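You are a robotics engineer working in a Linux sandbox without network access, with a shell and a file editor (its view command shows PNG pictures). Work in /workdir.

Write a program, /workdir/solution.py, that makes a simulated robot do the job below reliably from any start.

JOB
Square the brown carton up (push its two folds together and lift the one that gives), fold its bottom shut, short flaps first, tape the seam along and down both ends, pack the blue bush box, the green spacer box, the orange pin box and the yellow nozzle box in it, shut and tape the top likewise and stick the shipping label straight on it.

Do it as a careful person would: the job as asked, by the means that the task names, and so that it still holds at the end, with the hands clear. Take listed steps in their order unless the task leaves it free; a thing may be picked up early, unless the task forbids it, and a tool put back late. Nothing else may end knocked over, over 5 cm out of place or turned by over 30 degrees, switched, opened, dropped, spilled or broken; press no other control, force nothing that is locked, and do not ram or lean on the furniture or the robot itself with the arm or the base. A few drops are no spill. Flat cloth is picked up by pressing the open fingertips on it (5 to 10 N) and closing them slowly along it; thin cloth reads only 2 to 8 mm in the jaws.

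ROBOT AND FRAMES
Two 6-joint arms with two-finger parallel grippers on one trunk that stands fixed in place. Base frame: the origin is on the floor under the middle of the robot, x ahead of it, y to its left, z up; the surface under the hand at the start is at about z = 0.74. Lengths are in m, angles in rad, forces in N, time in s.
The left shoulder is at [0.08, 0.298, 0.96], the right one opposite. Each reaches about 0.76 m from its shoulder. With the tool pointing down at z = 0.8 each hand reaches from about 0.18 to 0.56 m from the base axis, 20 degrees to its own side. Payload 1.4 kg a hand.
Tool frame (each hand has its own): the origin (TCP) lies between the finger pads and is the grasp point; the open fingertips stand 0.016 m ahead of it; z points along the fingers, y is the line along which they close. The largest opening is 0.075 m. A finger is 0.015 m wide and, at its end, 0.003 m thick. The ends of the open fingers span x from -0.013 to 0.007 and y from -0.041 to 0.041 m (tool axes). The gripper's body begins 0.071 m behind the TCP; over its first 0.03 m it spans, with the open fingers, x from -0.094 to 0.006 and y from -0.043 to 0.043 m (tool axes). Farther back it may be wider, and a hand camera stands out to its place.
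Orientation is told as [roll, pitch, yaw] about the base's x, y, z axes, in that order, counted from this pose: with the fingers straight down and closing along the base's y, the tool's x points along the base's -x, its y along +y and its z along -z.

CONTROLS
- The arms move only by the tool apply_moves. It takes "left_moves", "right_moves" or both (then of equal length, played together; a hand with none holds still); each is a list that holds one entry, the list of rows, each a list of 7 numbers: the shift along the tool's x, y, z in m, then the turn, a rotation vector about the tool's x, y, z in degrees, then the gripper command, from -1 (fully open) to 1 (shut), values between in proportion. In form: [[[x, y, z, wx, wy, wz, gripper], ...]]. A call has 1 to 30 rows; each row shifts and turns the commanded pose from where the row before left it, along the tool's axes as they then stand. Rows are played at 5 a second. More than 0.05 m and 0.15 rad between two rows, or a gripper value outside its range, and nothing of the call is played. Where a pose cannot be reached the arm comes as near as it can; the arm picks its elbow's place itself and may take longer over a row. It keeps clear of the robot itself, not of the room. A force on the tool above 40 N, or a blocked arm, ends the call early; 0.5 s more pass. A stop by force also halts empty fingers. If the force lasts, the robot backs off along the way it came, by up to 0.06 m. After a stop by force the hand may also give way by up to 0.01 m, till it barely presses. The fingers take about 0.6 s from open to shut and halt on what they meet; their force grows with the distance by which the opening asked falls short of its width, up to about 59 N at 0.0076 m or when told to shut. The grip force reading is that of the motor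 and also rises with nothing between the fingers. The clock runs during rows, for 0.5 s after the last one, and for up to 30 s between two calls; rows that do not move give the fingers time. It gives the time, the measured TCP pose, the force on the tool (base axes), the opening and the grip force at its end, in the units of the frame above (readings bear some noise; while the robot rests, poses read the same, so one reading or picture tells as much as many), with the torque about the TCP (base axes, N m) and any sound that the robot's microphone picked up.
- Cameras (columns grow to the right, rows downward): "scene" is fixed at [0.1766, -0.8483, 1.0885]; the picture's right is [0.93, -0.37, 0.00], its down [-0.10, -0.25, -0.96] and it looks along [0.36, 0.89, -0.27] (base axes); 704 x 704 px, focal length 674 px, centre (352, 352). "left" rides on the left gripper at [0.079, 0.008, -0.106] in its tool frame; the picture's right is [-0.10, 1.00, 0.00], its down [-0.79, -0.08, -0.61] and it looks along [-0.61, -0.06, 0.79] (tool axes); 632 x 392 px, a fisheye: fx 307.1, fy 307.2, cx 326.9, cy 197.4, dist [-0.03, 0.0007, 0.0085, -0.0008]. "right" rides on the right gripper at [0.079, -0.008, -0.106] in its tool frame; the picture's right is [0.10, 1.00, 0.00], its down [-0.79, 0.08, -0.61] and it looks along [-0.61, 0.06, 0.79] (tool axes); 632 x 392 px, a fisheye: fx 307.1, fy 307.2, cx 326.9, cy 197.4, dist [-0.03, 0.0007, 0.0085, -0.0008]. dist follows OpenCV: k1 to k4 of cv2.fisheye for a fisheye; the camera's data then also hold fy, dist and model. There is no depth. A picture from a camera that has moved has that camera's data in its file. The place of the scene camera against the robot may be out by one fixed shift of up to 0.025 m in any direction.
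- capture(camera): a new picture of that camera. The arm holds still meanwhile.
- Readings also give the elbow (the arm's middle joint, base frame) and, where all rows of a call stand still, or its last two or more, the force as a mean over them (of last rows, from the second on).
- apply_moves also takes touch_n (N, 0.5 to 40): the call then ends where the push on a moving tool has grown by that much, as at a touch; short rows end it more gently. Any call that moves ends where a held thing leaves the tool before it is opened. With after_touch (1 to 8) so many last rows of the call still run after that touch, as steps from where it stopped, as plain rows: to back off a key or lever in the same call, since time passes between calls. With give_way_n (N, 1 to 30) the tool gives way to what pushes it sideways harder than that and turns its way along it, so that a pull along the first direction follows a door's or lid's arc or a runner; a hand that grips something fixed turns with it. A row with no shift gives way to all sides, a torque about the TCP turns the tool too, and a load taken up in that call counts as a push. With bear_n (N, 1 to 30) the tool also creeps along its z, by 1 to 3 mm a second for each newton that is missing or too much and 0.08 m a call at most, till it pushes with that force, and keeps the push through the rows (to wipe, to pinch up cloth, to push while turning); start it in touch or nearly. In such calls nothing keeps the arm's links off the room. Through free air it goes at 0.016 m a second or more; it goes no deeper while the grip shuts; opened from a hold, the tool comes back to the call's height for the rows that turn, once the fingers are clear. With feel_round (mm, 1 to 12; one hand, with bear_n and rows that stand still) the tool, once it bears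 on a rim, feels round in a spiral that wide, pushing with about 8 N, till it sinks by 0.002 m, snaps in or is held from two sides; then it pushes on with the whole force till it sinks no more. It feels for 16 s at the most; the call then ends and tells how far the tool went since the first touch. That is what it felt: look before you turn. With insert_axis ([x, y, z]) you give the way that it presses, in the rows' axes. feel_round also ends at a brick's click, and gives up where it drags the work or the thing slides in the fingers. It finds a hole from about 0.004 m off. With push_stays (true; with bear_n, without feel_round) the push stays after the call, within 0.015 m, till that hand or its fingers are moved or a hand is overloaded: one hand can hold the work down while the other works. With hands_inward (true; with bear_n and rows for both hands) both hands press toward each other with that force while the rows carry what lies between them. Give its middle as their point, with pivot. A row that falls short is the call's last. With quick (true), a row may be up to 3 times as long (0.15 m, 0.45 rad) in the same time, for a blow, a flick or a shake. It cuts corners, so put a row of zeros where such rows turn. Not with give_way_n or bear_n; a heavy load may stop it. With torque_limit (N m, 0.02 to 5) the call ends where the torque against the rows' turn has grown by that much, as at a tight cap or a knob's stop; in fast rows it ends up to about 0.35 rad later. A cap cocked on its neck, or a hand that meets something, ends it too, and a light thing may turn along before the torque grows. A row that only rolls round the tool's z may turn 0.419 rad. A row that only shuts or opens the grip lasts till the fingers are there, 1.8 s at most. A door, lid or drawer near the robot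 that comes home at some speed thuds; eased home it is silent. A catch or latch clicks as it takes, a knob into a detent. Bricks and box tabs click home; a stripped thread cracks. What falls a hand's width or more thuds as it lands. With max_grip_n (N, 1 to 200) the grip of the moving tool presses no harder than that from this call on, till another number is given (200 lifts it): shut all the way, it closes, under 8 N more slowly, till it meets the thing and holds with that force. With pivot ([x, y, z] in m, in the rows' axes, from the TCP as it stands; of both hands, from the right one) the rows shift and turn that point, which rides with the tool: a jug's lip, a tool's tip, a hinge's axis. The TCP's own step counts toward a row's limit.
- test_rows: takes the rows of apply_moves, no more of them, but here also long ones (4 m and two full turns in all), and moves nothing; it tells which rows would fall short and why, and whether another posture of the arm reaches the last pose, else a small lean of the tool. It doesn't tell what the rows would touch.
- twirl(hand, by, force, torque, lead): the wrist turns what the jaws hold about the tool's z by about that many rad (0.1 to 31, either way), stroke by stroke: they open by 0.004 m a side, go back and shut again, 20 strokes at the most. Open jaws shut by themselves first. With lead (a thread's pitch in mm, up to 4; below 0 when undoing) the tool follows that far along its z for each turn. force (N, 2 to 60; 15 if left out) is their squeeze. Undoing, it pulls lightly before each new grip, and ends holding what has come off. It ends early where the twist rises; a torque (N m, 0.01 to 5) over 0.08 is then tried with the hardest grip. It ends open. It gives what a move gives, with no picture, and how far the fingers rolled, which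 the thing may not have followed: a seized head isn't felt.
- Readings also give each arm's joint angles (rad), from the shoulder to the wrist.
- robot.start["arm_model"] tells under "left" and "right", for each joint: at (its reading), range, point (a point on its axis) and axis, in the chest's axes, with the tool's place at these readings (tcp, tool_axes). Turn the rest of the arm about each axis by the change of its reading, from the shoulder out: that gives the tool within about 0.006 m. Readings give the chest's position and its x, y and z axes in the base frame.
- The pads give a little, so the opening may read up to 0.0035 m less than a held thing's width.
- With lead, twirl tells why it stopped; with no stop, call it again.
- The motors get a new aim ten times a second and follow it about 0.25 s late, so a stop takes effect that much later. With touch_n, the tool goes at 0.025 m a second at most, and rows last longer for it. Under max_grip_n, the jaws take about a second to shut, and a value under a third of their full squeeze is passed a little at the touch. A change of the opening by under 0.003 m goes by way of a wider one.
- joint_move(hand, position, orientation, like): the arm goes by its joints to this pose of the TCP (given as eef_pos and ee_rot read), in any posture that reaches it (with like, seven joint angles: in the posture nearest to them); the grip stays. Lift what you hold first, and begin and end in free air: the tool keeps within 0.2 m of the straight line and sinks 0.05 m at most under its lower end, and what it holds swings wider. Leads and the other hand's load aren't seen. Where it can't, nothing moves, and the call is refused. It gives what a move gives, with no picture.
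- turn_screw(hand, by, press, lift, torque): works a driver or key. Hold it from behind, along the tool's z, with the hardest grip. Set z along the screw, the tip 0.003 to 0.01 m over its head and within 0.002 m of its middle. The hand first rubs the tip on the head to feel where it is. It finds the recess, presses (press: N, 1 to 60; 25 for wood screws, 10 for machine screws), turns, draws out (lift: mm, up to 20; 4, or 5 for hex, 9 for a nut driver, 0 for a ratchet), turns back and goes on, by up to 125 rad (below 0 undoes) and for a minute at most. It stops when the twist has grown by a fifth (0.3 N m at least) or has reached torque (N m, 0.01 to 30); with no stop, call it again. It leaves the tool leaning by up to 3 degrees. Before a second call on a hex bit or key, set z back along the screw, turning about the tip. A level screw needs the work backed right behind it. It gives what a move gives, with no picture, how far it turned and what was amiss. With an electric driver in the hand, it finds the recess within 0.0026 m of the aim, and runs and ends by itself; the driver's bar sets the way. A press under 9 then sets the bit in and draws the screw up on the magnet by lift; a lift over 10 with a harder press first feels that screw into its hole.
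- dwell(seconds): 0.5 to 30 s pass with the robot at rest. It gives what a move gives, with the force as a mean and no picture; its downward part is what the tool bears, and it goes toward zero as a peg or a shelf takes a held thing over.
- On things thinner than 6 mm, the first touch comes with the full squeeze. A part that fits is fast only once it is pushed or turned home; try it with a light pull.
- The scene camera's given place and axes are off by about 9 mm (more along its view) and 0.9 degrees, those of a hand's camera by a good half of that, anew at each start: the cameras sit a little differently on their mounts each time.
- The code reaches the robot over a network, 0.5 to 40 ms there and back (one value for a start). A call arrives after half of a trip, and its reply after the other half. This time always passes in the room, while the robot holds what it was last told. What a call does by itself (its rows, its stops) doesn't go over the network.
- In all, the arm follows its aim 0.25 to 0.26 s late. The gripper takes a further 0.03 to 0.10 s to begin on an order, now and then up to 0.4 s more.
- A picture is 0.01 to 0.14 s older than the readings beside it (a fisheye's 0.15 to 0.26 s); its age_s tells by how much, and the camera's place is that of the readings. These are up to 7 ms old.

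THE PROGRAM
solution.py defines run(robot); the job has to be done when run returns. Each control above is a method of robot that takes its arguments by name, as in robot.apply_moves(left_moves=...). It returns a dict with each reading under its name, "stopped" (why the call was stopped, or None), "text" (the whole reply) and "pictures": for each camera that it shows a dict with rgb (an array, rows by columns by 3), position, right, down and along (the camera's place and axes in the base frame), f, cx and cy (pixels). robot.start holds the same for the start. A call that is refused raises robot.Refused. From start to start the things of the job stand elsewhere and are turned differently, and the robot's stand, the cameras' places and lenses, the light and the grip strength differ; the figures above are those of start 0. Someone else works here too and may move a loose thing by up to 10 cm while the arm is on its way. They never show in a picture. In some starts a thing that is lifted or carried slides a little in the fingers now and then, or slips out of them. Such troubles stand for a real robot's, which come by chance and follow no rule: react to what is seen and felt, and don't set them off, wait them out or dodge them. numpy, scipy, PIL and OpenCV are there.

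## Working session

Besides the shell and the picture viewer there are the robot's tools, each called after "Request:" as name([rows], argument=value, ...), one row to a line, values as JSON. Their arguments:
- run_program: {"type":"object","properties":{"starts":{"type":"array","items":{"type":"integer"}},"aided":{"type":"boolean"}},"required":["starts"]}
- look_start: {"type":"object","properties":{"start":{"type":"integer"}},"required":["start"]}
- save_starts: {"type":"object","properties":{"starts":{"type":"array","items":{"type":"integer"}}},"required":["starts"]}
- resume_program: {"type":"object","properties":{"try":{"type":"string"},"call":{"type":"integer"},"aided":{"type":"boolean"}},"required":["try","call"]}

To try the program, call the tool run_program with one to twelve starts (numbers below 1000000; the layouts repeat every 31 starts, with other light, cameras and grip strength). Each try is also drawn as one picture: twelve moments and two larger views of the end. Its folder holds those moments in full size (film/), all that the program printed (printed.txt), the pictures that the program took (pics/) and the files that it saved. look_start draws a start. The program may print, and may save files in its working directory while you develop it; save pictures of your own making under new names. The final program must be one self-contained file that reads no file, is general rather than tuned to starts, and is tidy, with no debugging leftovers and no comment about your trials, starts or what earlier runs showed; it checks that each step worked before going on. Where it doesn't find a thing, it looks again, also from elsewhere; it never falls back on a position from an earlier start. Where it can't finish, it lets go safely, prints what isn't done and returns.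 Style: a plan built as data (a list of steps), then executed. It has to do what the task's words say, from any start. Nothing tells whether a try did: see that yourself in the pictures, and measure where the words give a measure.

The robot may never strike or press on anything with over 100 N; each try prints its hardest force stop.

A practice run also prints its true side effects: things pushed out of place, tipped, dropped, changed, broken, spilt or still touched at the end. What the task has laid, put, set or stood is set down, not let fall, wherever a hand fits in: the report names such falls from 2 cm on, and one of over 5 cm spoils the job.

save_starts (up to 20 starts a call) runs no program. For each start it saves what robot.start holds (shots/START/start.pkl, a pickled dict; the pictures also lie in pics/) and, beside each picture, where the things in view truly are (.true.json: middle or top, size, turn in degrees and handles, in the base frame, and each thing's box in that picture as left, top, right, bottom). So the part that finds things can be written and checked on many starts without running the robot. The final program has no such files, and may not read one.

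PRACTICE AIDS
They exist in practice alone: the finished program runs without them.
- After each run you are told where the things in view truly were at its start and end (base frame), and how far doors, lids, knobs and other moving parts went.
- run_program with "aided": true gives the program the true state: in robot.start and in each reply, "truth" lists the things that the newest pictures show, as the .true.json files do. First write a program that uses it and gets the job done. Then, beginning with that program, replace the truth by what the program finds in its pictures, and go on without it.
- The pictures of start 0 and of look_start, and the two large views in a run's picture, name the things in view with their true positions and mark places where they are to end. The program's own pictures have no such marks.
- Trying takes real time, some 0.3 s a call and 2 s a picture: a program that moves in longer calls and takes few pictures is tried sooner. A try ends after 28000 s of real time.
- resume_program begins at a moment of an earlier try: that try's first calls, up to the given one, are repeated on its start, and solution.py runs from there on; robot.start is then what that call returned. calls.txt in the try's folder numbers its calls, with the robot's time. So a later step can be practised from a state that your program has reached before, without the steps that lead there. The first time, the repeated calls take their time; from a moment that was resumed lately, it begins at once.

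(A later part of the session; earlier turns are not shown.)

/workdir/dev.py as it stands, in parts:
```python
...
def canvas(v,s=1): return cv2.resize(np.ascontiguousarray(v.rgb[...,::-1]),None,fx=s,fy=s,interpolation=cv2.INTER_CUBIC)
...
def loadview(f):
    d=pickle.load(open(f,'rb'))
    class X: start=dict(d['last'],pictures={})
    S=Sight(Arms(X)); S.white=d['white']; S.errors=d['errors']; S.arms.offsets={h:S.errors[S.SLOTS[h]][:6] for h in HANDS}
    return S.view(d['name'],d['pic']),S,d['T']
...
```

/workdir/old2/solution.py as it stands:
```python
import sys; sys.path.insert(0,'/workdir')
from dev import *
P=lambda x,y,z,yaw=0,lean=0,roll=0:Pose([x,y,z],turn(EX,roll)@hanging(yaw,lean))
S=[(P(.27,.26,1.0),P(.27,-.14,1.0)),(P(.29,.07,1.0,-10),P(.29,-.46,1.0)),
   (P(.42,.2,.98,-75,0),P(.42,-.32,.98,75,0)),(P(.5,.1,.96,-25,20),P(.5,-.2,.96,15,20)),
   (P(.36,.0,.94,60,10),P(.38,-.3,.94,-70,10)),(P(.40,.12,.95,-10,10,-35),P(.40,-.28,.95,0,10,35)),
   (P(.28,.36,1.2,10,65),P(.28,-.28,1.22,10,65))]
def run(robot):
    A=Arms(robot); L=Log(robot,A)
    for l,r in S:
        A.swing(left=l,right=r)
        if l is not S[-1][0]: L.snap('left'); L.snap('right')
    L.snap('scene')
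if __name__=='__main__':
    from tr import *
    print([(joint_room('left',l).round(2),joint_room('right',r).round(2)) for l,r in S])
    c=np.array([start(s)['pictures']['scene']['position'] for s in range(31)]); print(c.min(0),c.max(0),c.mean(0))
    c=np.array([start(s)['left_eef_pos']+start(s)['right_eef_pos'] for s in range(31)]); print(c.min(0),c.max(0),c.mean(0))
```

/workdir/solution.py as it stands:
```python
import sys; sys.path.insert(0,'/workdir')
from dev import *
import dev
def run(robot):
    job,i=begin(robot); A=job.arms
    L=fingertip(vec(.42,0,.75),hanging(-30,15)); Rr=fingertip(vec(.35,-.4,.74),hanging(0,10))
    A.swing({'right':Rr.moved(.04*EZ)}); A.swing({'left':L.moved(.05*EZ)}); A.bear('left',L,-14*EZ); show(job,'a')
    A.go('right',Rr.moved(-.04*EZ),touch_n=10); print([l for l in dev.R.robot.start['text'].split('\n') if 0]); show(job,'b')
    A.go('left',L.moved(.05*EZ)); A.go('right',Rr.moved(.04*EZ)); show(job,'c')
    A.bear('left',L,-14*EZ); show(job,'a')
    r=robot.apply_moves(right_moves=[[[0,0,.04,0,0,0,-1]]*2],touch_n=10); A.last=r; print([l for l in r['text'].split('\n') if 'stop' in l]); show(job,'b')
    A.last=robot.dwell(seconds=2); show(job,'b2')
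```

```bash
cd /workdir && cat src/a_motion.py dev.py h.py
```

```text
from contextlib import suppress
from functools import lru_cache, partial
from itertools import islice, product

import cv2
import numpy as np
from scipy import ndimage
from scipy.optimize import least_squares
from scipy.spatial.transform import Rotation

HANDS = ("left", "right")
SIDE = {"left": 1.0, "right": -1.0}
TABLE = 0.74
EX, EY, EZ = np.eye(3)
DOWN = np.diag([-1.0, 1.0, -1.0])
OPENING = 0.075
WRIST = np.array([-0.044, 0.0, -0.1663])
UPPER_ARM, FOREARM, WRIST_LINK, BEND = 0.264, 0.2522, 0.074, 0.24
JOINT_RANGE = np.array([[-2.58, 2.58], [-1.536, 2.059], [0.035, 3.054],
                        [-1.536, 1.536], [0.035, 3.107], [-2.059, 2.059]])
STIFFNESS = np.array([325.0, 320.0, 320.0, 13.5, 13.5, 11.0])
TIP = np.array([0.0, 0.0, 0.016])
CAMERA = np.array([0.079, 0.0, -0.106])


class Failed(Exception):
    """A step could not be done."""


def vec(*values):
    return np.array(values, float)


def unit(v):
    v = np.asarray(v, float)
    return v / np.linalg.norm(v)


def turn(axis, degrees):
    return cv2.Rodrigues(unit(axis) * np.radians(degrees))[0]


def sin(degrees):
    return np.sin(np.radians(degrees))


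def cos(degrees):
    return np.cos(np.radians(degrees))


def rotvec(matrix):
    return Rotation.from_matrix(matrix).as_rotvec()


def wrap(degrees, period=360.0):
    return (degrees + period / 2) % period - period / 2


class Pose:
    """A rigid placement; `a @ b` chains placements or maps points."""

    def __init__(self, p=(0, 0, 0), R=None):
        self.p = np.array(p, float)
        self.R = np.eye(3) if R is None else np.array(R, float)

    def __matmul__(self, other):
        if isinstance(other, Pose):
            return Pose(self.p + self.R @ other.p, self.R @ other.R)
        return np.asarray(other, float) @ self.R.T + self.p

    def inv(self):
        return Pose(-self.R.T @ self.p, self.R.T)

    def moved(self, shift):
        return Pose(self.p + shift, self.R)

    def ahead(self, distance):
        return self.moved(self.R[:, 2] * distance)

    def turned(self, axis, degrees, about=None):
        about = self.p if about is None else np.asarray(about, float)
        R = turn(axis, degrees)
        return Pose(about + R @ (self.p - about), R @ self.R)

    def toward(self, other, share):
        step = Rotation.from_rotvec(share * rotvec(self.R.T @ other.R)).as_matrix()
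        return Pose(self.p + share * (other.p - self.p), self.R @ step)

    def apart(self, other):
        return np.linalg.norm(other.p - self.p), np.linalg.norm(rotvec(self.R.T @ other.R))

    @property
    def yaw(self):
        return np.degrees(np.arctan2(self.R[1, 0], self.R[0, 0]))


def tool_axes(along, closing):
    """Tool orientation with the fingers pointing `along` and tool y near `closing`."""
    z = unit(along)
    y = unit(np.asarray(closing, float) - z * np.dot(closing, z))
    return np.column_stack([np.cross(y, z), y, z])


def hanging(yaw=0.0, lean=0.0):
    """Fingers down, tips leaning ahead by `lean`, the whole turned by `yaw`."""
    return turn(EZ, yaw) @ turn(EY, -lean) @ DOWN


def shoulder(hand):
    return vec(0.06, 0.3 * SIDE[hand], 0.96)


def bearing(hand, point):
    d = np.asarray(point)[:2] - shoulder(hand)[:2]
    return np.degrees(np.arctan2(d[1], d[0]))


def arm_posture(hand, pose):
    """Joint angles, room left to the nearest joint end (rad) and the arm's joint points."""
    wrist = pose @ WRIST
    d = wrist - shoulder(hand)
    azimuth = np.arctan2(d[1], d[0])
    out = vec(np.cos(azimuth), np.sin(azimuth), 0)
    across = vec(-out[1], out[0], 0)
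    z = pose.R[:, 2]
    swing = np.arcsin(np.clip(z @ across, -1, 1))
    pitch = np.arctan2(z[2], z @ out)
    link = out * np.cos(pitch) + EZ * np.sin(pitch)
    normal = np.cross(across, link)
    roll = np.arctan2(np.cross(normal, pose.R[:, 0]) @ z, normal @ pose.R[:, 0])
    root = shoulder(hand) + 0.02 * out
    end = wrist - WRIST_LINK * link
    r, h = (end - root) @ out, (end - root)[2]
    cosine = (r * r + h * h - UPPER_ARM ** 2 - FOREARM ** 2) / (2 * UPPER_ARM * FOREARM)
    elbow = np.arccos(np.clip(cosine, -1, 1))
    rise = np.arctan2(h, r) + np.arctan2(FOREARM * np.sin(elbow), UPPER_ARM + FOREARM * np.cos(elbow))
    q = vec(-SIDE[hand] * azimuth, np.pi / 2 - rise, elbow + BEND, rise - elbow - pitch - BEND,
            np.pi / 2 + SIDE[hand] * swing, -SIDE[hand] * roll)
    room = min(np.min(q - JOINT_RANGE[:, 0]), np.min(JOINT_RANGE[:, 1] - q), 2.0 * (0.985 - cosine))
    joints = [root, root + UPPER_ARM * (out * np.cos(rise) + EZ * np.sin(rise)), end, wrist]
    return q, room, joints


def arm_pose(hand, q):
    """The tool pose at the given joint angles."""
    lean = np.degrees(np.pi - q[1] - q[2] - q[3])
    R = hanging(np.degrees(-SIDE[hand] * q[0]), lean)
    out = turn(EZ, np.degrees(-SIDE[hand] * q[0])) @ EX
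    wrist = shoulder(hand) + 0.02 * out + WRIST_LINK * R[:, 2]
    for length, rise in ((UPPER_ARM, np.pi / 2 - q[1]), (FOREARM, np.pi / 2 - q[1] - q[2] + BEND)):
        wrist += length * (out * np.cos(rise) + EZ * np.sin(rise))
    R = R @ turn(EX, -SIDE[hand] * np.degrees(q[4] - np.pi / 2)) @ turn(EZ, -SIDE[hand] * np.degrees(q[5]))
    return Pose(wrist - R @ WRIST, R)


def joint_room(hand, pose):
    return arm_posture(hand, pose)[1]


def first_in_reach(hand, poses, room):
    """The first pose that leaves the joints so much room, else the one that leaves most."""
    return max(poses, key=lambda pose: min(joint_room(hand, pose), room))


def twists(hand, q):
    """How the tool shifts and turns with each joint."""
    pose = arm_pose(hand, q)
    others = [arm_pose(hand, q + step) for step in 1e-5 * np.eye(6)]
    return np.array([np.r_[other.p - pose.p, rotvec(other.R @ pose.R.T)] for other in others]) / 1e-5


def reachable_angles(hand, pose, offsets=0.0):
    """Joint readings for the pose, turned as little as need be about the fingertips."""
    q = arm_posture(hand, pose)[0]
    low, high = JOINT_RANGE[:, 0] + vec(0.02, 0.02, 0.51, 0.02, 0.02, 0.02), JOINT_RANGE[:, 1] - 0.02
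    if np.all((q - offsets > low) & (q - offsets < high)):
        return q - offsets

    def misses(angles):
        other = arm_pose(hand, angles + offsets)
        return np.r_[other @ TIP - pose @ TIP, 0.03 * rotvec(pose.R.T @ other.R)]

    return least_squares(misses, np.clip(q - offsets, low + 0.01, high - 0.01), bounds=(low, high), max_nfev=15).x


def loaded(hand, pose, force, at=None, moment=(0, 0, 0)):
    """The pose to command so that the soft arm stands at `pose` while it exerts a force at a point."""
    q = reachable_angles(hand, pose)
    lever = (pose @ TIP if at is None else at) - pose.p
    return arm_pose(hand, q + twists(hand, q) @ np.r_[force, np.cross(lever, force) + moment] / STIFFNESS)


def fingertip(point, axes, across=0.0):
    """The tool pose that puts the fingers' end, `across` off their middle, on a point."""
    return Pose(point - axes @ (TIP + across * EY), axes)


def chain(start, end, count):
    return np.linspace(start, end, count)


@lru_cache(maxsize=64)
def gripper_balls(gap):
    """Balls (x, y, z, radius in tool axes) that fill the gripper and its camera."""
    balls = [chain((-0.044, 0, -0.10, 0.031), (-0.044, 0, -0.166, 0.033), 4),
             chain((-0.01, 0, -0.135, 0.008), (0.07, 0, -0.128, 0.008), 6), [(0.09, 0, -0.118, 0.017)]]
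    balls += [chain((-0.08, y, -0.071, 0.015), (-0.008, y, -0.071, 0.015), 4) for y in (-0.03, 0, 0.03)]
    for side in (-1, 1):
        for x, z, r in ((-0.002, 0.013, 0.003), (-0.007, 0.004, 0.004), (0.001, 0.004, 0.004), (-0.012, -0.008, 0.005),
                        (0, -0.008, 0.006), (-0.025, -0.023, 0.007), (-0.003, -0.024, 0.009), (-0.005, -0.043, 0.012),
                        (-0.04, -0.04, 0.01), (-0.065, -0.05, 0.008), (-0.086, -0.055, 0.008)):
            balls.append([(x, side * (gap / 2 + r), z, r)])
    return np.vstack(balls)


def carried(pose, balls):
    return np.c_[pose @ balls[:, :3], balls[:, 3]]


def arm_balls(hand, pose, gap):
    """Balls (base frame) that fill the whole arm."""
    root, elbow, end, wrist = arm_posture(hand, pose)[2]
    motor = unit(np.cross(wrist - end, np.cross(EZ, root - shoulder(hand))))
    bend = unit(np.cross(end - elbow, np.cross(EZ, root - shoulder(hand))))
    links = ((wrist, end, 0.036, 3), (wrist + 0.04 * motor, wrist + 0.07 * motor, 0.034, 2),
             (end, elbow + 0.06 * bend, 0.036, 8), (elbow, root, 0.042, 7))
    return np.vstack([carried(pose, gripper_balls(gap))] + [chain((*a, r), (*b, r), n) for a, b, r, n in links])


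def ball_gap(some, others):
    return np.min(np.linalg.norm(some[:, None, :3] - others[:, :3], axis=2) - some[:, None, 3] - others[:, 3])


def body_gap(hand, pose, balls):
    """How far balls that ride with the tool keep from the shoulders and their own upper arm."""
    root, elbow, *_ = arm_posture(hand, pose)[2]
    body = [chain((*root, 0.06), (*elbow, 0.05), 6), chain((0.05, -0.3, 0.94, 0.08), (0.05, 0.3, 0.94, 0.08), 2)]
    return ball_gap(carried(pose, balls), np.vstack(body))


class Arms:
    """Turns true tool poses into the rows that the robot plays, allowing for the joints' offsets."""

    def __init__(self, robot):
        self.robot = robot
        self.last = robot.start
        self.offsets = {h: np.zeros(6) for h in HANDS}
        self.sent = {h: self.reading(h) for h in HANDS}
        self.gap = {h: self.width(h) for h in HANDS}
        self.heard = ""

    def reading(self, hand):
        R = Rotation.from_euler("xyz", self.last[hand + "_ee_rot"]).as_matrix()
        return Pose(self.last[hand + "_eef_pos"], R @ DOWN)

    def corrected(self, hand, pose):
        return arm_pose(hand, arm_posture(hand, pose)[0] + self.offsets[hand])

    def pose(self, hand):
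        return self.corrected(hand, self.reading(hand))

    def aim(self, hand):
        return self.corrected(hand, self.sent[hand])

    def width(self, hand):
        return self.last[hand + "_gripper_width"]

    def force(self, hand):
        return np.array(self.last.get(hand + "_mean force", self.last[hand + "_contact_force"]))

    def play(self, legs, speed=0.2, spin=40.0, **options):
        """Each leg names a pose and/or a gap ("left_gap") per hand, and may set speed, spin or rows.

        Returns why the move ended early, or None."""
        hands = [h for h in HANDS if any(h in leg or h + "_gap" in leg for leg in legs)]
        at, gap = {h: self.aim(h) for h in hands}, dict(self.gap)
        track = []
        for leg in legs:
            count = leg.get("rows", 1)
            for h in hands:
                far, angle = at[h].apart(leg.get(h, at[h]))
                count = max(count, far / min(0.046, leg.get("speed", speed) / 5),
                            angle / min(0.14, np.radians(leg.get("spin", spin)) / 5))
                gap[h] = leg.get(h + "_gap", gap[h])
            for share in np.linspace(0, 1, int(np.ceil(count - 1e-6)) + 1)[1:]:
                poses = {h: arm_pose(h, reachable_angles(h, at[h].toward(leg.get(h, at[h]), share), self.offsets[h]))
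                         for h in hands}
                before = track[-1][0] if track else self.sent
                parts = 1 + int(max(np.max(before[h].apart(poses[h]) / vec(0.0495, 0.149)) for h in hands))
                track += [({h: before[h].toward(poses[h], (i + 1) / parts) for h in hands}, dict(gap))
                          for i in range(parts)]
            at = {h: leg.get(h, at[h]) for h in hands}
        self.heard = ""
        for first in range(0, len(track), 30):
            rows, sent = {h: [] for h in hands}, dict(self.sent)
            for poses, gaps in track[first:first + 30]:
                for h in hands:
                    step = sent[h].inv() @ poses[h]
                    grip = float(np.clip(1 - 2 * gaps[h] / OPENING, -1, 1))
                    rows[h].append([*step.p.tolist(), *np.degrees(rotvec(step.R)).tolist(), grip])
                    sent[h], self.gap[h] = poses[h], gaps[h]
            self.last = self.robot.apply_moves(**{h + "_moves": [rows[h]] for h in hands}, **options)
            self.sent = sent
            self.heard += " ".join(line for line in self.last["text"].splitlines() if "heard" in line)
            if self.last["stopped"]:
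                return self.after_stop(hands)
            if "out of reach" in self.last["text"]:
                self.sent.update({h: self.reading(h) for h in hands})
                return "out of reach"
        return None

    def after_stop(self, moved):
        """A stop leaves both hands aiming where they stand, so one that was pressing on something presses anew."""
        reason = self.last["stopped"]
        pressing = {h: self.aim(h) for h in HANDS if h not in moved and self.lag(h, self.aim(h)) > 0.008}
        self.sent = {h: self.reading(h) for h in HANDS}
        if pressing:
            self.play([pressing], speed=0.08)
        self.last = {**self.last, "stopped": reason}
        return reason

    def go(self, hand, *poses, gap=None, **options):
        legs = [{hand: pose} for pose in poses]
        if gap is not None:
            legs[0][hand + "_gap"] = gap
        return self.play(legs, **options)

    def lag(self, hand, pose):
        return np.linalg.norm(self.pose(hand) @ TIP - pose @ TIP)

    def follow(self, legs, force=9.0, **options):
        """Play the legs one by one, each time aiming further by what the arms gave way, up to about `force`."""
        most = force * vec(0.5, 0.6, 0.4, 0.24, 0.18, 0.1) / STIFFNESS
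        for leg in legs:
            further = {}
            for h in set(HANDS) & set(leg):
                give = arm_posture(h, self.aim(h))[0] - arm_posture(h, self.pose(h))[0]
                give[3] += np.sum((give - np.clip(give, -most, most))[1:3])
                further[h] = arm_pose(h, reachable_angles(h, leg[h]) + np.clip(0.9 * give, -most, most))
            trouble = self.play([{**leg, **further}], **options)
            if trouble or any(self.lag(h, leg[h]) > 0.025 for h in further):
                return trouble or "held up"
        return None

    def bear(self, hand, pose, force):
        """Press with a force on a surface that lies about where the pose has the fingertips."""
        self.go(hand, pose, loaded(hand, pose, 0.6 * force), speed=0.08)
        met = pose.moved(unit(force) * (unit(force) @ (self.pose(hand) @ TIP - pose @ TIP)))
        self.go(hand, loaded(hand, met, force), speed=0.08)
        return met

    def swing(self, *goals, **options):
        """Free move through the given legs along straight lines in joint space."""
        at, legs = {h: arm_posture(h, self.aim(h))[0] for h in HANDS}, []
        for goal in goals:
            ends = {h: reachable_angles(h, goal[h]) for h in HANDS if h in goal}
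            count = 1 + int(max(np.abs(q - at[h]).max() for h, q in ends.items()) / 0.1)
            legs += [{**goal, **{h: arm_pose(h, at[h] + (q - at[h]) * (i + 1) / count) for h, q in ends.items()}}
                     for i in range(count)]
            at.update(ends)
        return self.play(legs, speed=0.3, spin=42.0, **options)
import glob, os, sys, time, pickle, traceback, shutil
SRC=os.environ.get('SRC','/workdir/src')
_text=''
for _f in sorted(glob.glob(SRC+'/*.py')):
    _t=open(_f).read(); _text+=_t; exec(compile(_t, _f, 'exec'))
del run
np.set_printoptions(precision=3,suppress=True,linewidth=170)
mm=lambda v:'['+' '.join('%d'%round(1000*x) for x in np.ravel(v))+']'
rd=lambda v:'['+' '.join('%d'%round(x) for x in np.ravel(v))+']'
def draw(im,v,pts,col=(0,255,0),s=1,closed=False,pose=None):
    pts=np.array(pts,float)
    if closed: pts=np.vstack([pts,pts[:1]])
    P=np.vstack([np.linspace(a,b,12) for a,b in zip(pts[:-1],pts[1:])])
    uv=(v.project(P,pose)+.5)*s-.5
    cv2.polylines(im,[np.round(np.clip(uv,-5000,5000)*8).astype(np.int32)],False,col,1,cv2.LINE_AA,3)
def canvas(v,s=1): return cv2.resize(np.ascontiguousarray(v.rgb[...,::-1]),None,fx=s,fy=s,interpolation=cv2.INTER_CUBIC)
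def overlay(v,shapes,s=1):
    im=canvas(v,s); h=cv2.resize(v.hidden.astype(np.uint8),im.shape[1::-1])>0; im[h]=im[h]*.7
    for sh in shapes:
        if sh.carrier and not len(sh.values) and sh.carrier!=v.name: continue
        C=sh.build(sh.values); C=v.tools[sh.carrier]@C if sh.carrier else C
        for c,F in sh.parts:
            for f in F: draw(im,v,C[list(f)],s=s,closed=True)
    return im
class Proxy:
    def __init__(s,robot): s.robot,s.start,s.Refused,s.n,s.t=robot,robot.start,robot.Refused,0,robot.start['t']; s.T={}; s.now={}; s.job=None; s.note(robot.start); s.log=open('log.txt','w',1)
    def note(s,r):
        s.t=r.get('t',s.t)
        if r.get('truth'): s.now={x['name']:x for x in r['truth']}; s.T.update(s.now)
    def __getattr__(s,name):
        def call(**k):
            r=getattr(s.robot,name)(**k); s.n+=1; s.note(r)
            who=[f for f in traceback.extract_stack()[:-1] if '/src' in f.filename and 'a_motion' not in f.filename and 'c_fit' not in f.filename or f.filename.endswith('solution.py')]
            o='#%d t%.0f %s'%(s.n,s.t,'>'.join('%s:%d'%(f.name,f.lineno) for f in who[-2:]))
            if name=='capture': r['pictures'][k['camera']]['call']=s.n; s.log.write(o+' '+k['camera']+'\n'); return r
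            notes=[l[:130] for l in r['text'].split('\n') if not l.startswith(('left_','right_','t:','chest','stops so')) and 'joints allow' not in l]
            if [x for x in notes if x not in('heard: rip','heard: snap') and 'as much as was asked' not in x]: s.notes=getattr(s,'__dict__').get('notes',0)+1; s.notes<5 and print('  NOTE',o,' '.join(notes).replace('approached as far as the arm can','').replace('; the commanded pose is now the measured one','')[:120])
            for h in HANDS:
                if h+'_moves' in k: o+=' |%s %s F%s w%.1f'%(h[0],mm(r[h+'_eef_pos']),rd(r[h+'_contact_force']),1000*r[h+'_gripper_width'])
            s.log.write(o+' '+carton_text(s.now)+' '.join(notes)+'\n')
            return r
        return call
def carton_text(T):
    o=''
    for n,x in T.items():
        if n=='brown carton inside': o+='in%s y%s '%(mm(x['top']),x['yaw'])
        elif n=='brown carton': o+='c%s t%s '%(mm(x['centre']),x['tilt'])
    return o+' '.join('%s=%.0f'%(''.join(w[0] for w in n.split()[2:]),x['now']) for n,x in sorted(T.items()) if 'now' in x and (abs(x['now'])>2 or 'right wall' in n) and 'left wall' not in n and 'back wall' not in n)
R=None; DRAWN={}
_view=Sight.view
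def view(self,name,picture):
    v=_view(self,name,picture); v.call=picture.get('call',0)
    if R:
        pickle.dump(dict(name=name,pic=picture,T=R.now,last={k:x for k,x in self.arms.last.items() if k not in('pictures','truth')},errors=self.errors,white=self.white),open('v%03d.pkl'%v.call,'wb'))
        DRAWN[v.call]=(v,{})
    return v
Sight.view=view
_fit=Sight.fit
def fit(self,views,shapes,*a,**k):
    _fit(self,views,shapes,*a,**k)
    if R:
        for v in views:
            for sh in shapes: DRAWN.setdefault(v.call,(v,{}))[1][str(sh.parts)[:40]+str(sh.carrier)]=sh
        if max(sh.agreement for sh in shapes)>.3: R.log.write('   fit '+' '.join('%s %s %s a%.2f n%d'%(sh.parts[0][0],mm(sh.values[:2]),np.round(sh.values[2:],3 if sh.carrier else 0).tolist(),sh.agreement,sh.sought) for sh in shapes if len(sh.values))+'\n')
Sight.fit=fit
def flush():
    for c,(v,sh) in DRAWN.items(): cv2.imwrite('o%03d_%s.png'%(c,v.name),overlay(v,sh.values()))
    DRAWN.clear()
def save(job,i):
    a=job.arms; r,l=a.robot,a.last; a.robot=None; a.last={k:x for k,x in l.items() if k not in('pictures','truth')}
    pickle.dump((job,i,R.n,R.T),open('state_%02d_%d_%.1f.pk'%(i,R.n,R.t),'wb')); a.robot,a.last=r,l
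def begin(robot,state=None):
    global R
    R=Proxy(robot); i=0; open('src.txt','w').write(_text)
    if robot.start['t']>1:
        best=None
        for f in sorted(glob.glob('/workdir/runs/*/state_*.pk')):
            if abs(float(f.split('_')[-1][:-3])-robot.start['t'])<8:
                x=pickle.load(open(f,'rb')); e=sum(np.abs(vec(*x[0].arms.last[h+'_eef_pos'])-robot.start[h+'_eef_pos']).sum() for h in HANDS)+.002*abs(float(f.split('_')[-1][:-3])-robot.start['t'])
                if best is None or e<=best[0]: best=(e,f,x)
        job,i,R.n,T=best[2]; R.T={**T,**R.T}; print('from',best[1][14:],'%.4f'%best[0]); job.arms.robot=R; job.arms.last=robot.start
    else: job=Job(R)
    R.job=job; return job,i
def harness(robot,last=99,after=None):
    job,i=begin(robot)
    try:
        for i in range(i,min(last+1,len(PLAN))):
            title,step,*a=PLAN[i]; R.log.write('== %d %s\n'%(i,title)); step(job,*a); flush()
            job.arms.last=R.dwell(seconds=.5); save(job,i+1); print('%d#%d'%(i,R.n),end=' ')
        if after: after(job,R)
        if last==99: lab(job,'DONE')
    except Failed as e: print('FAILED',i,'#%d'%R.n,e)
    except Exception: print(traceback.format_exc()[-900:])
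    flush()
def report(job,name):
    B=job.bench
    if name=='survey': return 'edge %.2f end %.2f bin%s sq%s %d w%s'%(B.edge,B.end,mm(B.bin.p[:2]),mm(B.squaring.p[:2]),round(B.squaring.yaw),mm(B.work.p[:2]))
    return carton_text(R.now) if name!='make_room' else ''
def state(run,i):
    return pickle.load(open(glob.glob('/workdir/runs/%s*/state_%02d_*'%(run,i))[0],'rb'))
def loadview(f):
    d=pickle.load(open(f,'rb'))
    class X: start=dict(d['last'],pictures={})
    S=Sight(Arms(X)); S.white=d['white']; S.errors=d['errors']; S.arms.offsets={h:S.errors[S.SLOTS[h]][:6] for h in HANDS}
    return S.view(d['name'],d['pic']),S,d['T']
def show(job,tag='',frame=None,hands=HANDS,at=TIP):
    A=job.arms; F=frame or Pose(); o='%s #%d'%(tag,R.n)
    for h in hands:
        m=A.pose(h); p=at[h] if isinstance(at,dict) else at
        o+=' |%s %s r%s F%s'%(h[0],mm(F.inv()@(m@p)),rd(F.R.T@np.degrees(rotvec(m.R@A.aim(h).R.T))),rd(F.R.T@A.force(h)))
    print(o,carton_text(R.now))
def mark(job,i):
    job.arms.last=R.dwell(seconds=.5); save(job,i); print('mark #%d'%R.n)
def snap(job,*cams): job.sight.look(*(cams or ['scene'])); flush()
def ang(n):
    v=[x['now'] for k,x in R.now.items() if k.endswith(n)]
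    return v[0] if v else None
FINE={}
_play=Arms.play
def play(self,legs,**k):
    names=[f.name for f in traceback.extract_stack()]
    hit=[n for n in names if n in FINE]
    if not hit or 'swing' in names: return _play(self,legs,**k)
    for leg in legs:
        r=_play(self,[leg],**k)
        if FINE[hit[-1]]: snap(R.job,*FINE[hit[-1]].split())
        if r: return r
Arms.play=play
_begin=begin
def begin(robot):
    job,i=_begin(robot)
    vars(job.bench).setdefault('flaps',OPEN)
    if job.bench.edge and not getattr(job.bench,'roll',None): job.bench.roll=placed(job.bench.edge+.14,job.bench.gun_home.p[1]-.16,0)
    for k,v in vars(Bench()).items(): vars(job.bench).setdefault(k,v)
    return job,i
def true_gun(A,gr):
    x=[x for x in A.last['truth'] if 'gun' in x['name']][0]; G=A.pose('right')@gr.inv()
    def mk(v): return Pose(G.p+v[:3],Rotation.from_rotvec(v[3:]).as_matrix()@G.R)
    def f(v):
        g=mk(v); r=[(g@vec(.0934,.017,0)-x['centre'])/.0003,[(np.degrees(np.arccos(g.R[2,2]))-x['tilt'])/.3,wrap(g.yaw-x['yaw'])/.3*min(1,3*np.hypot(*g.R[:2,0]))],v[:3]/.01,v[3:]/.03]
        if 'handles' in x: r.append((g.p-x['handles'][0])/.0003)
        return np.concatenate(r)
    return mk(least_squares(f,np.zeros(6)).x)
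def gs(job,t=''):
    A=job.arms; K=job.bench.standing; gr=TAPING_GRIP
    f=lambda g:'%s s%.0f h%.0f t%.0f'%(mm(g@ROLLER),np.degrees(np.arcsin(g.R[2,2])),np.degrees(np.arcsin(g.R[0,2])),np.degrees(np.arctan2(g.R[0,0],-g.R[2,0])))
    try: tr=f(K.inv()@true_gun(A,gr))
    except Exception: tr='?'
    c=R.now.get('brown carton')
    o='%s r%s true%s c%s %s'%(t,mm(K.inv()@A.pose('right')@gr.inv()@ROLLER),tr,mm(K.inv()@vec(*c['centre'])) if c else '',A.heard)
    q=arm_posture('right',A.pose('right'))[0]; J=twists('right',q); P=A.pose('right'); g=P@gr.inv()
    tau=STIFFNESS*(arm_posture('right',A.aim('right'))[0]-q)-J@np.r_[GUN_WEIGHT,np.cross(g@GUN_MIDDLE-P.p,GUN_WEIGHT)]
    M=J[:,:3]+np.cross(J[:,3:],g@ROLLER-P.p); w=vec(1,1,1,8,8,8)[:,None]; o+=' E'+rd(K.R.T@np.linalg.lstsq(M*w,tau*w[:,0],rcond=None)[0])
    open('gun.txt','a').write(o+'\n')
def trace_gun():
    _go=Arms.go
    def go(self,hand,*a,**k):
        r=_go(self,hand,*a,**k)
        if 'roll_tape' in [f.name for f in traceback.extract_stack()]: gs(R.job,str(R.n))
        return r
    Arms.go=go
_tc=tape_contrast
def tape_contrast(*a):
    r=_tc(*a)
    if R: R.log.write(('%.2f'%r if r is not None else '-')+(' ' if a[2] is not SEAM[-1][0] else ' contrast\n'))
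    return r
def lab(job,t=''):
    x=R.now.get('shipping label'); K=job.bench.standing
    print(t,R.n,x and '%s %s %s y%.1f t%s %s'%(mm(x['centre']),mm(K.inv()@vec(*x['centre'])),mm(x['size']),wrap(x['yaw']+90-K.yaw,180),x['tilt'],x['foot_top_z']),'tip',mm(K.inv()@job.arms.pose('left')@TIP),'w%.1f'%(1000*job.arms.width('left')),job.arms.heard)
import sys; sys.path.insert(0,'/workdir')
from dev import *
def run(robot): harness(robot)
```

```bash
cd /workdir && cat src/b_camera.py src/c_fit.py
```

```text
# Sector of hue (degrees) and range of saturation, both after white balance.
COLOURS = {"card": (23, 45, 0.17, 1), "tape": (24, 40, 0.56, 1), "orange": (12, 27, 0.45, 1),
           "yellow": (42, 62, 0.4, 1), "green": (115, 160, 0.3, 1), "blue": (208, 236, 0.33, 1),
           "red": (-14, 9, 0.4, 1)}


def white_of(rgb):
    """The colour of the brightest neutral surfaces."""
    pixels = rgb.reshape(-1, 3)[::3].astype(float)
    low, high = pixels.min(1), pixels.max(1)
    neutral = (high < 250) & (low > 0.75 * high)
    return np.median(pixels[neutral & (low >= np.percentile(low[neutral], 90))], axis=0)


class View:
    """One picture with its camera model; `pose` maps camera axes (right, down, along) to the base."""

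    def __init__(self, picture, white=None):
        self.rgb = np.asarray(picture["rgb"])
        axes = np.column_stack([picture["right"], picture["down"], picture["along"]])
        self.pose = Pose(picture["position"], Rotation.from_matrix(axes).as_matrix())
        self.focal = vec(picture["f"], picture.get("fy", picture["f"]))
        self.centre = vec(picture["cx"], picture["cy"]) - 0.5
        self.dist = picture.get("dist")
        self.white = white_of(self.rgb) if white is None else white
        self.image = cv2.GaussianBlur((self.rgb / self.white).astype(np.float32), (0, 0), 0.7)
        self.hue, self.saturation, self.value = cv2.split(cv2.cvtColor(self.image, cv2.COLOR_RGB2HSV))
        self.hidden = ~self.inside(np.indices(self.hue.shape)[::-1].transpose(1, 2, 0))

    def _bend(self, theta):
        return theta * (1 + sum(k * theta ** (2 * i + 2) for i, k in enumerate(self.dist)))

    def project(self, points, pose=None):
        c = (pose or self.pose).inv() @ points
        if self.dist is None:
            return c[..., :2] / np.maximum(c[..., 2:], 1e-3) * self.focal + self.centre
        r = np.linalg.norm(c[..., :2], axis=-1, keepdims=True) + 1e-12
        return c[..., :2] / r * self._bend(np.arctan2(r, c[..., 2:])) * self.focal + self.centre

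    def rays(self, pixels):
        m = (np.asarray(pixels, float) - self.centre) / self.focal
        r = np.linalg.norm(m, axis=-1, keepdims=True) + 1e-12
        theta = np.arctan(r)
        if self.dist is not None:
            theta = r.copy()
            for _ in range(6):
                theta += r - self._bend(theta)
        return np.concatenate([m / r * np.sin(theta), np.cos(theta)], -1) @ self.pose.R.T

    def on_level(self, pixels, z):
        d = self.rays(pixels)
        return self.pose.p + d * (z - self.pose.p[2]) / np.minimum(d[..., 2:], -1e-3)

    def inside(self, pixels, margin=2):
        h, w = self.rgb.shape[:2]
        ok = np.all((pixels >= margin) & (pixels <= vec(w - 1 - margin, h - 1 - margin)), -1)
        if self.dist is not None:
            ok &= np.linalg.norm(pixels - self.centre, axis=-1) < 1.03 * self.focal[0]
        return ok

    def mask(self, colour):
        if colour == "white":
            return (self.saturation < 0.17) & (self.value > 0.42)
        if colour == "dark":
            return (self.saturation < 0.35) & (self.value < 0.42)
        first, last, least, most = COLOURS[colour]
        return (((self.hue - first) % 360 < last - first) & (self.saturation > least)
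                & (self.saturation <= most) & (self.saturation * self.value > 0.045))

    def solid(self, colour):
        """The colour's mask with print, slits and specks closed."""
        return cv2.morphologyEx(self.mask(colour).astype(np.uint8), cv2.MORPH_CLOSE, np.ones((3, 3), np.uint8))

    def hide(self, balls):
        """Mark what the balls cover, and dark pixels next to it, as not to be seen."""
        cover = np.zeros(self.hue.shape, np.uint8)
        angles = np.linspace(0, 2 * np.pi, 12, endpoint=False)[:, None]
        for *centre, radius in balls:
            ray = vec(*centre) - self.pose.p
            if np.linalg.norm(ray) > 1.3 * radius and unit(ray) @ self.pose.R[:, 2] > 0.25:
                a = unit(np.cross(ray, self.pose.R[:, 0]))
                rim = centre + radius * (np.cos(angles) * a + np.sin(angles) * np.cross(unit(ray), a))
                cv2.fillPoly(cover, [np.round(self.project(rim)).astype(np.int32)], 1)
        near = cv2.dilate(cover, np.ones((41, 41), np.uint8)) > 0
        self.hidden |= (cover > 0) | (near & self.mask("dark") & ~self.mask("card"))

    def paint(self, polygons):
        """The pixels that the polygons cover."""
        cover = np.zeros(self.hue.shape, np.uint8)
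        for corners in polygons:
            rim = np.linspace(corners, np.roll(corners, -1, 0), 6, endpoint=False, axis=1).reshape(-1, 3)
            cv2.fillPoly(cover, [np.round(np.clip(self.project(rim), -3000, 3000) * 8).astype(np.int32)], 1, shift=3)
        return cover > 0


def sample(image, pixels, outside=0.0):
    grid = np.asarray(pixels, np.float32)
    flat = grid if grid.ndim == 3 else grid[None]
    found = cv2.remap(np.asarray(image, np.float32), flat, None, cv2.INTER_LINEAR, borderValue=outside)
    return found if grid.ndim == 3 else found[0]


def outline_matches(view, corners, faces, mask, hidden, reach):
    """Pair points on a shape's outline with the mask's edge, looking `reach` pixels to either side.

    Returns each point as a mix of the corners, its outward normal, the pixel found, and how many were sought."""
    cover = view.paint(corners[list(face)] for face in faces)
    pixels = view.project(corners)
    mixes, ends = [], np.eye(len(corners))
    for a, b in {tuple(sorted(edge)) for face in faces for edge in zip(face, np.roll(face, 1))}:
        count = int(np.clip(np.linalg.norm(pixels[a] - pixels[b]) / 6, 1, 30))
        share = ((np.arange(count) + 0.7) / (count + 0.4))[:, None]
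        mixes.append([ends[a] + t * (ends[b] - ends[a]) for t in (share, share + 0.01)])
    mix, further = np.concatenate(mixes, axis=1)
    at = view.project(mix @ corners)
    normal = (view.project(further @ corners) - at)[:, ::-1] * vec(1, -1)
    normal /= np.linalg.norm(normal, axis=1, keepdims=True) + 1e-12
    side = sample(cover, at - 2.5 * normal) - sample(cover, at + 2.5 * normal)
    keep = (np.abs(side) > 0.8) & (sample(hidden, at, 1) == 0)
    mix, at, normal = mix[keep], at[keep], (normal * np.sign(side)[:, None])[keep]
    if not keep.any():
        return mix, normal, at, 0
    steps = np.arange(-reach - 5, reach + 6)
    lines = at[:, None] + steps[None, :, None] * normal[:, None]
    leaving = ndimage.correlate1d(sample(mask, lines), vec(1, 1, 1, 0, -1, -1, -1) / 3, axis=1, mode="nearest")
    blocked = ndimage.maximum_filter1d(sample(hidden, lines, 1), 7, axis=1) > 0
    slope = np.linalg.norm(np.gradient(sample(view.image, lines), axis=1), axis=2)
    good = (leaving > 0.5) & ~blocked & (np.abs(steps) <= reach)
    nearest = np.argmax(np.where(good, 2 + leaving - 0.7 * np.abs(steps) / reach, 0), axis=1)
    weight = (slope * (np.abs(steps - steps[nearest][:, None]) <= 2)) ** 4 + 1e-20
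    found = at + normal * ((weight @ steps) / weight.sum(1))[:, None]
    ok = good.any(1)
    return mix[ok], normal[ok], found[ok], len(ok)


BLOCK_FACES = [(0, 1, 2, 3), (4, 5, 6, 7), (0, 1, 5, 4), (1, 2, 6, 5), (2, 3, 7, 6), (3, 0, 4, 7)]


def rectangle(x0, x1, y0, y1, z=0.0):
    return np.array([(x0, y0, z), (x1, y0, z), (x1, y1, z), (x0, y1, z)], float)


def block(x0, x1, y0, y1, z0, z1):
    return np.vstack([rectangle(x0, x1, y0, y1, z) for z in (z0, z1)])


def placed(x, y, yaw, z=TABLE):
    return Pose((x, y, z), turn(EZ, yaw))


def nudged(pose, change):
    return Pose(pose.p + change[:3], Rotation.from_rotvec(change[3:]).as_matrix() @ pose.R)


class Shape:
    """Something whose corners follow from a few numbers, the first three mostly x, y and yaw.

    `parts` pairs a colour with the faces whose joint outline it fills; `spread` is how far each
    number may lie off its guess; `carrier` is the hand in whose tool axes the corners are given."""

    def __init__(self, build, parts, values, spread, carrier=None):
        self.build, self.parts, self.carrier = build, parts, carrier
        self.values, self.spread = vec(*values), vec(*spread)
        self.sought = self.agreeing = 0
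        self.doubt = self.spread

    @property
    def place(self):
        return placed(*self.values[:3])

    @property
    def agreement(self):
        return self.agreeing / (self.sought + 5)


class Sight:
    """Takes pictures, fits shapes to them and learns the errors of joints and camera mounts."""

    SLOTS = {"left": slice(0, 12), "right": slice(12, 24), "scene": slice(24, 30)}
    ARM_ERRORS = np.r_[[0.06] * 6, [0.005] * 3, [0.006] * 3]
    SCENE_ERRORS = np.r_[[0.02] * 3, [0.016] * 3]
    ARM_PLAY = vec(0.004, 0.003, 0.003, 0.007, 0.008, 0.01)
    SCENE_PLAY = np.r_[[0.001] * 3, [0.001] * 3]

    def __init__(self, arms):
        self.arms = arms
        self.errors = np.zeros(30)
        self.white = {name: white_of(np.asarray(p["rgb"])) for name, p in arms.robot.start["pictures"].items()}

    def look(self, *cameras):
        return [self.view(name, self.arms.robot.capture(camera=name)["pictures"][name]) for name in cameras]

    def view(self, name, picture):
        view = View(picture, self.white[name])
        view.name, view.play, view.mount = name, np.zeros(6), view.pose
        view.angles = {h: arm_posture(h, self.arms.reading(h))[0] for h in HANDS}
        if name in HANDS:
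            view.mount = self.arms.reading(name).inv() @ view.pose
        view.beyond, view.widths = view.hidden, {h: round(self.arms.width(h), 3) for h in HANDS}
        self.hide_arms(view)
        return view

    def hide_arms(self, view):
        self.aim(view)
        view.hidden = view.beyond.copy()
        for h in HANDS:
            view.hide(arm_balls(h, view.tools[h], view.widths[h]))

    def aim(self, view):
        """Put the camera where the errors say; returns how it shifts and turns with each of them."""
        errors = self.errors[self.SLOTS[view.name]]
        angles = {h: view.angles[h] + self.errors[self.SLOTS[h]][:6] + view.play * (h == view.name) for h in HANDS}
        view.tools = {h: arm_pose(h, angles[h]) for h in HANDS}
        if view.name not in HANDS:
            view.pose = nudged(view.mount, errors + view.play)
            return np.eye(6)
        tool, joints = view.tools[view.name], twists(view.name, angles[view.name])
        view.pose = tool @ nudged(view.mount, errors[6:])
        joints[:, :3] += np.cross(joints[:, 3:], view.pose.p - tool.p)
        return np.vstack([joints, np.kron(np.eye(2), tool.R.T)])

    def error_prior(self):
        """Inverse covariance of the errors; the joints' offsets nearly cancel at the fingertips."""
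        prior = np.diag(np.r_[self.ARM_ERRORS, self.ARM_ERRORS, self.SCENE_ERRORS] ** -2)
        for h in HANDS:
            shifts = twists(h, arm_posture(h, Pose((0.34, 0.3 * SIDE[h], 0.87), DOWN))[0])[:, :3] / 0.0025
            first = self.SLOTS[h].start
            prior[first:first + 6, first:first + 6] += shifts @ shifts.T
        return prior

    def fit(self, views, shapes, reaches=(12, 6, 3), learn=False):
        """Move the shapes (and, to learn, the cameras) till their outlines lie on those in the views."""
        ends = 30 + np.cumsum([0] + [len(s.values) for s in shapes] + [6] * len(views))
        slots = {id(item): np.arange(a, b) for item, a, b in zip([*shapes, *views], ends, ends[1:])}
        plays = [self.ARM_PLAY if v.name in HANDS else self.SCENE_PLAY for v in views]
        prior = np.diag(np.concatenate([np.full(30, 1e-6)] + [s.spread for s in shapes] + plays) ** -2)
        guess = np.concatenate([self.errors] + [s.values for s in shapes] + [np.zeros(6 * len(views))])
        if learn:
            prior[:30, :30], guess[:30] = self.error_prior(), 0
        now = np.concatenate([self.errors] + [s.values for s in shapes] + [v.play for v in views])
        for reach in reaches:
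            matches = [(view, shape, *found) for view in views for shape in shapes
                       for found in self.matches(view, shape, reach)]
            for _ in range(3):
                normal, slope = prior.copy(), prior @ (now - guess)
                motions = {id(v): self.aim(v) for v in views}
                built = {id(s): np.array([s.build(s.values + step) for step in
                                          1e-4 * np.eye(len(s.values) + 1, len(s.values), -1)]) for s in shapes}
                for shape in shapes:
                    shape.sought = shape.agreeing = 0
                for view, shape, mix, outward, found, sought in matches:
                    points = mix @ built[id(shape)]
                    points = view.tools[shape.carrier] @ points if shape.carrier else points
                    probed = np.sum((view.project(points[0] + 1e-5 * np.eye(4, 3, -1)[:, None]) - found) * outward, -1)
                    miss, pull = probed[0], (probed[1:] - probed[0]).T / 1e-5
                    by_error = -np.c_[pull, np.cross(points[0] - view.pose.p, pull)] @ motions[id(view)].T
                    by_error[:, :6] *= shape.carrier != view.name
                    by_value = np.sum((points[1:] - points[0]) * pull, -1).T / 1e-4
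                    rows = np.c_[by_error, by_value, by_error[:, :6]]
                    index = np.r_[np.arange(30)[self.SLOTS[view.name]], slots[id(shape)], slots[id(view)]]
                    weight = 0.5 / (max(0.8, reach / 4) ** 2 + miss ** 2)
                    normal[np.ix_(index, index)] += rows.T @ (rows * weight[:, None])
                    slope[index] += rows.T @ (weight * miss)
                    shape.sought += sought
                    shape.agreeing += np.sum(np.abs(miss) < 2)
                now = now - np.linalg.solve(normal, slope)
                self.errors = now[:30]
                for shape in shapes:
                    shape.values = now[slots[id(shape)]]
                for view in views:
                    view.play = now[slots[id(view)]]
        doubt = np.sqrt(np.diag(np.linalg.inv(normal)))
        for shape in shapes:
            shape.doubt = doubt[slots[id(shape)]]
        for view in views:
            self.aim(view)
        self.arms.offsets = {h: self.errors[self.SLOTS[h]][:6] for h in HANDS}

    def heed(self, views):
        """Till the next fit, also allow for the play that the arms had in these views."""
        for view in views:
            if view.name in HANDS:
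                self.arms.offsets[view.name] = self.errors[self.SLOTS[view.name]][:6] + view.play

    def matches(self, view, shape, reach):
        if shape.carrier in HANDS and not len(shape.values) and shape.carrier != view.name:
            return []
        self.aim(view)
        corners = shape.build(shape.values)
        corners = view.tools[shape.carrier] @ corners if shape.carrier else corners
        hidden = view.hidden if len(shape.values) else view.beyond
        return [outline_matches(view, corners, faces, view.solid(colour), hidden, reach)
                for colour, faces in shape.parts]


CELL = 0.003


def level_grid(region, z):
    x0, x1, y0, y1 = region
    x, y = np.meshgrid(np.arange(x0, x1, CELL), np.arange(y0, y1, CELL))
    return np.dstack([x, y, np.full_like(x, z)])


def evidence(views, colour, points):
    """From -1 to 1: how far the views agree that the points show the colour."""
    votes, seen = 0.0, 0.3
    for view in views:
        pixels = view.project(points)
        votes = votes + sample((2.0 * view.mask(colour) - 1) * ~view.hidden, pixels)
        seen = seen + sample(~view.hidden, pixels)
    return votes / seen


def search(views, layers, region, yaws):
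    """The x, y and yaw at which a pattern fits best, and its score from -1 to 1.

    Each layer gives a colour, a height, a weight and a rectangle, less a second one if there is one."""
    half = int(1.42 * max(np.abs(layer[3]).max() for layer in layers) / CELL) + 1
    patch = level_grid((-half * CELL, (half + 0.5) * CELL) * 2, 0)
    maps = [evidence(views, colour, level_grid(region, TABLE + z)) for colour, z, *_ in layers]
    best = (-1.0, None)
    for yaw in yaws:
        x, y, _ = (patch @ turn(EZ, yaw)).transpose(2, 0, 1)
        score = 0
        for seen, (_, _, weight, *areas) in zip(maps, layers):
            kernel = np.logical_xor.reduce([(x > x0) & (x < x1) & (y > y0) & (y < y1) for x0, x1, y0, y1 in areas])
            score = score + weight * cv2.filter2D(seen, -1, kernel / kernel.sum(), borderType=cv2.BORDER_CONSTANT)
        row, column = np.unravel_index(np.argmax(score), score.shape)
        best = max(best, (score.max() / sum(abs(layer[2]) for layer in layers),
                          (region[0] + column * CELL, region[2] + row * CELL, yaw)))
    return best[::-1]
```

```bash
cd /workdir && cat > t2.py <<'E'
from dev import *
ims=[]
for r,cs in [('097_start55',(45,49,51)),('097_start1',(40,44,46)) ,('097_start3',(40,44,46)),('097_start7',(82,86,88))]:
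    V=[loadview('runs/%s/v%03d.pkl'%(r,c)) for c in cs]
    row=[]
    for v,_,T in V:
        im=canvas(v)
        if v.name=='scene': im=im[250:642,72:704]
        row.append(im)
    ims.append(np.hstack(row))
cv2.imwrite('m.png',cv2.resize(np.vstack(ims),None,fx=.8,fy=.8,interpolation=cv2.INTER_AREA))
E
python3 t2.py
```

```text
(no output)
```

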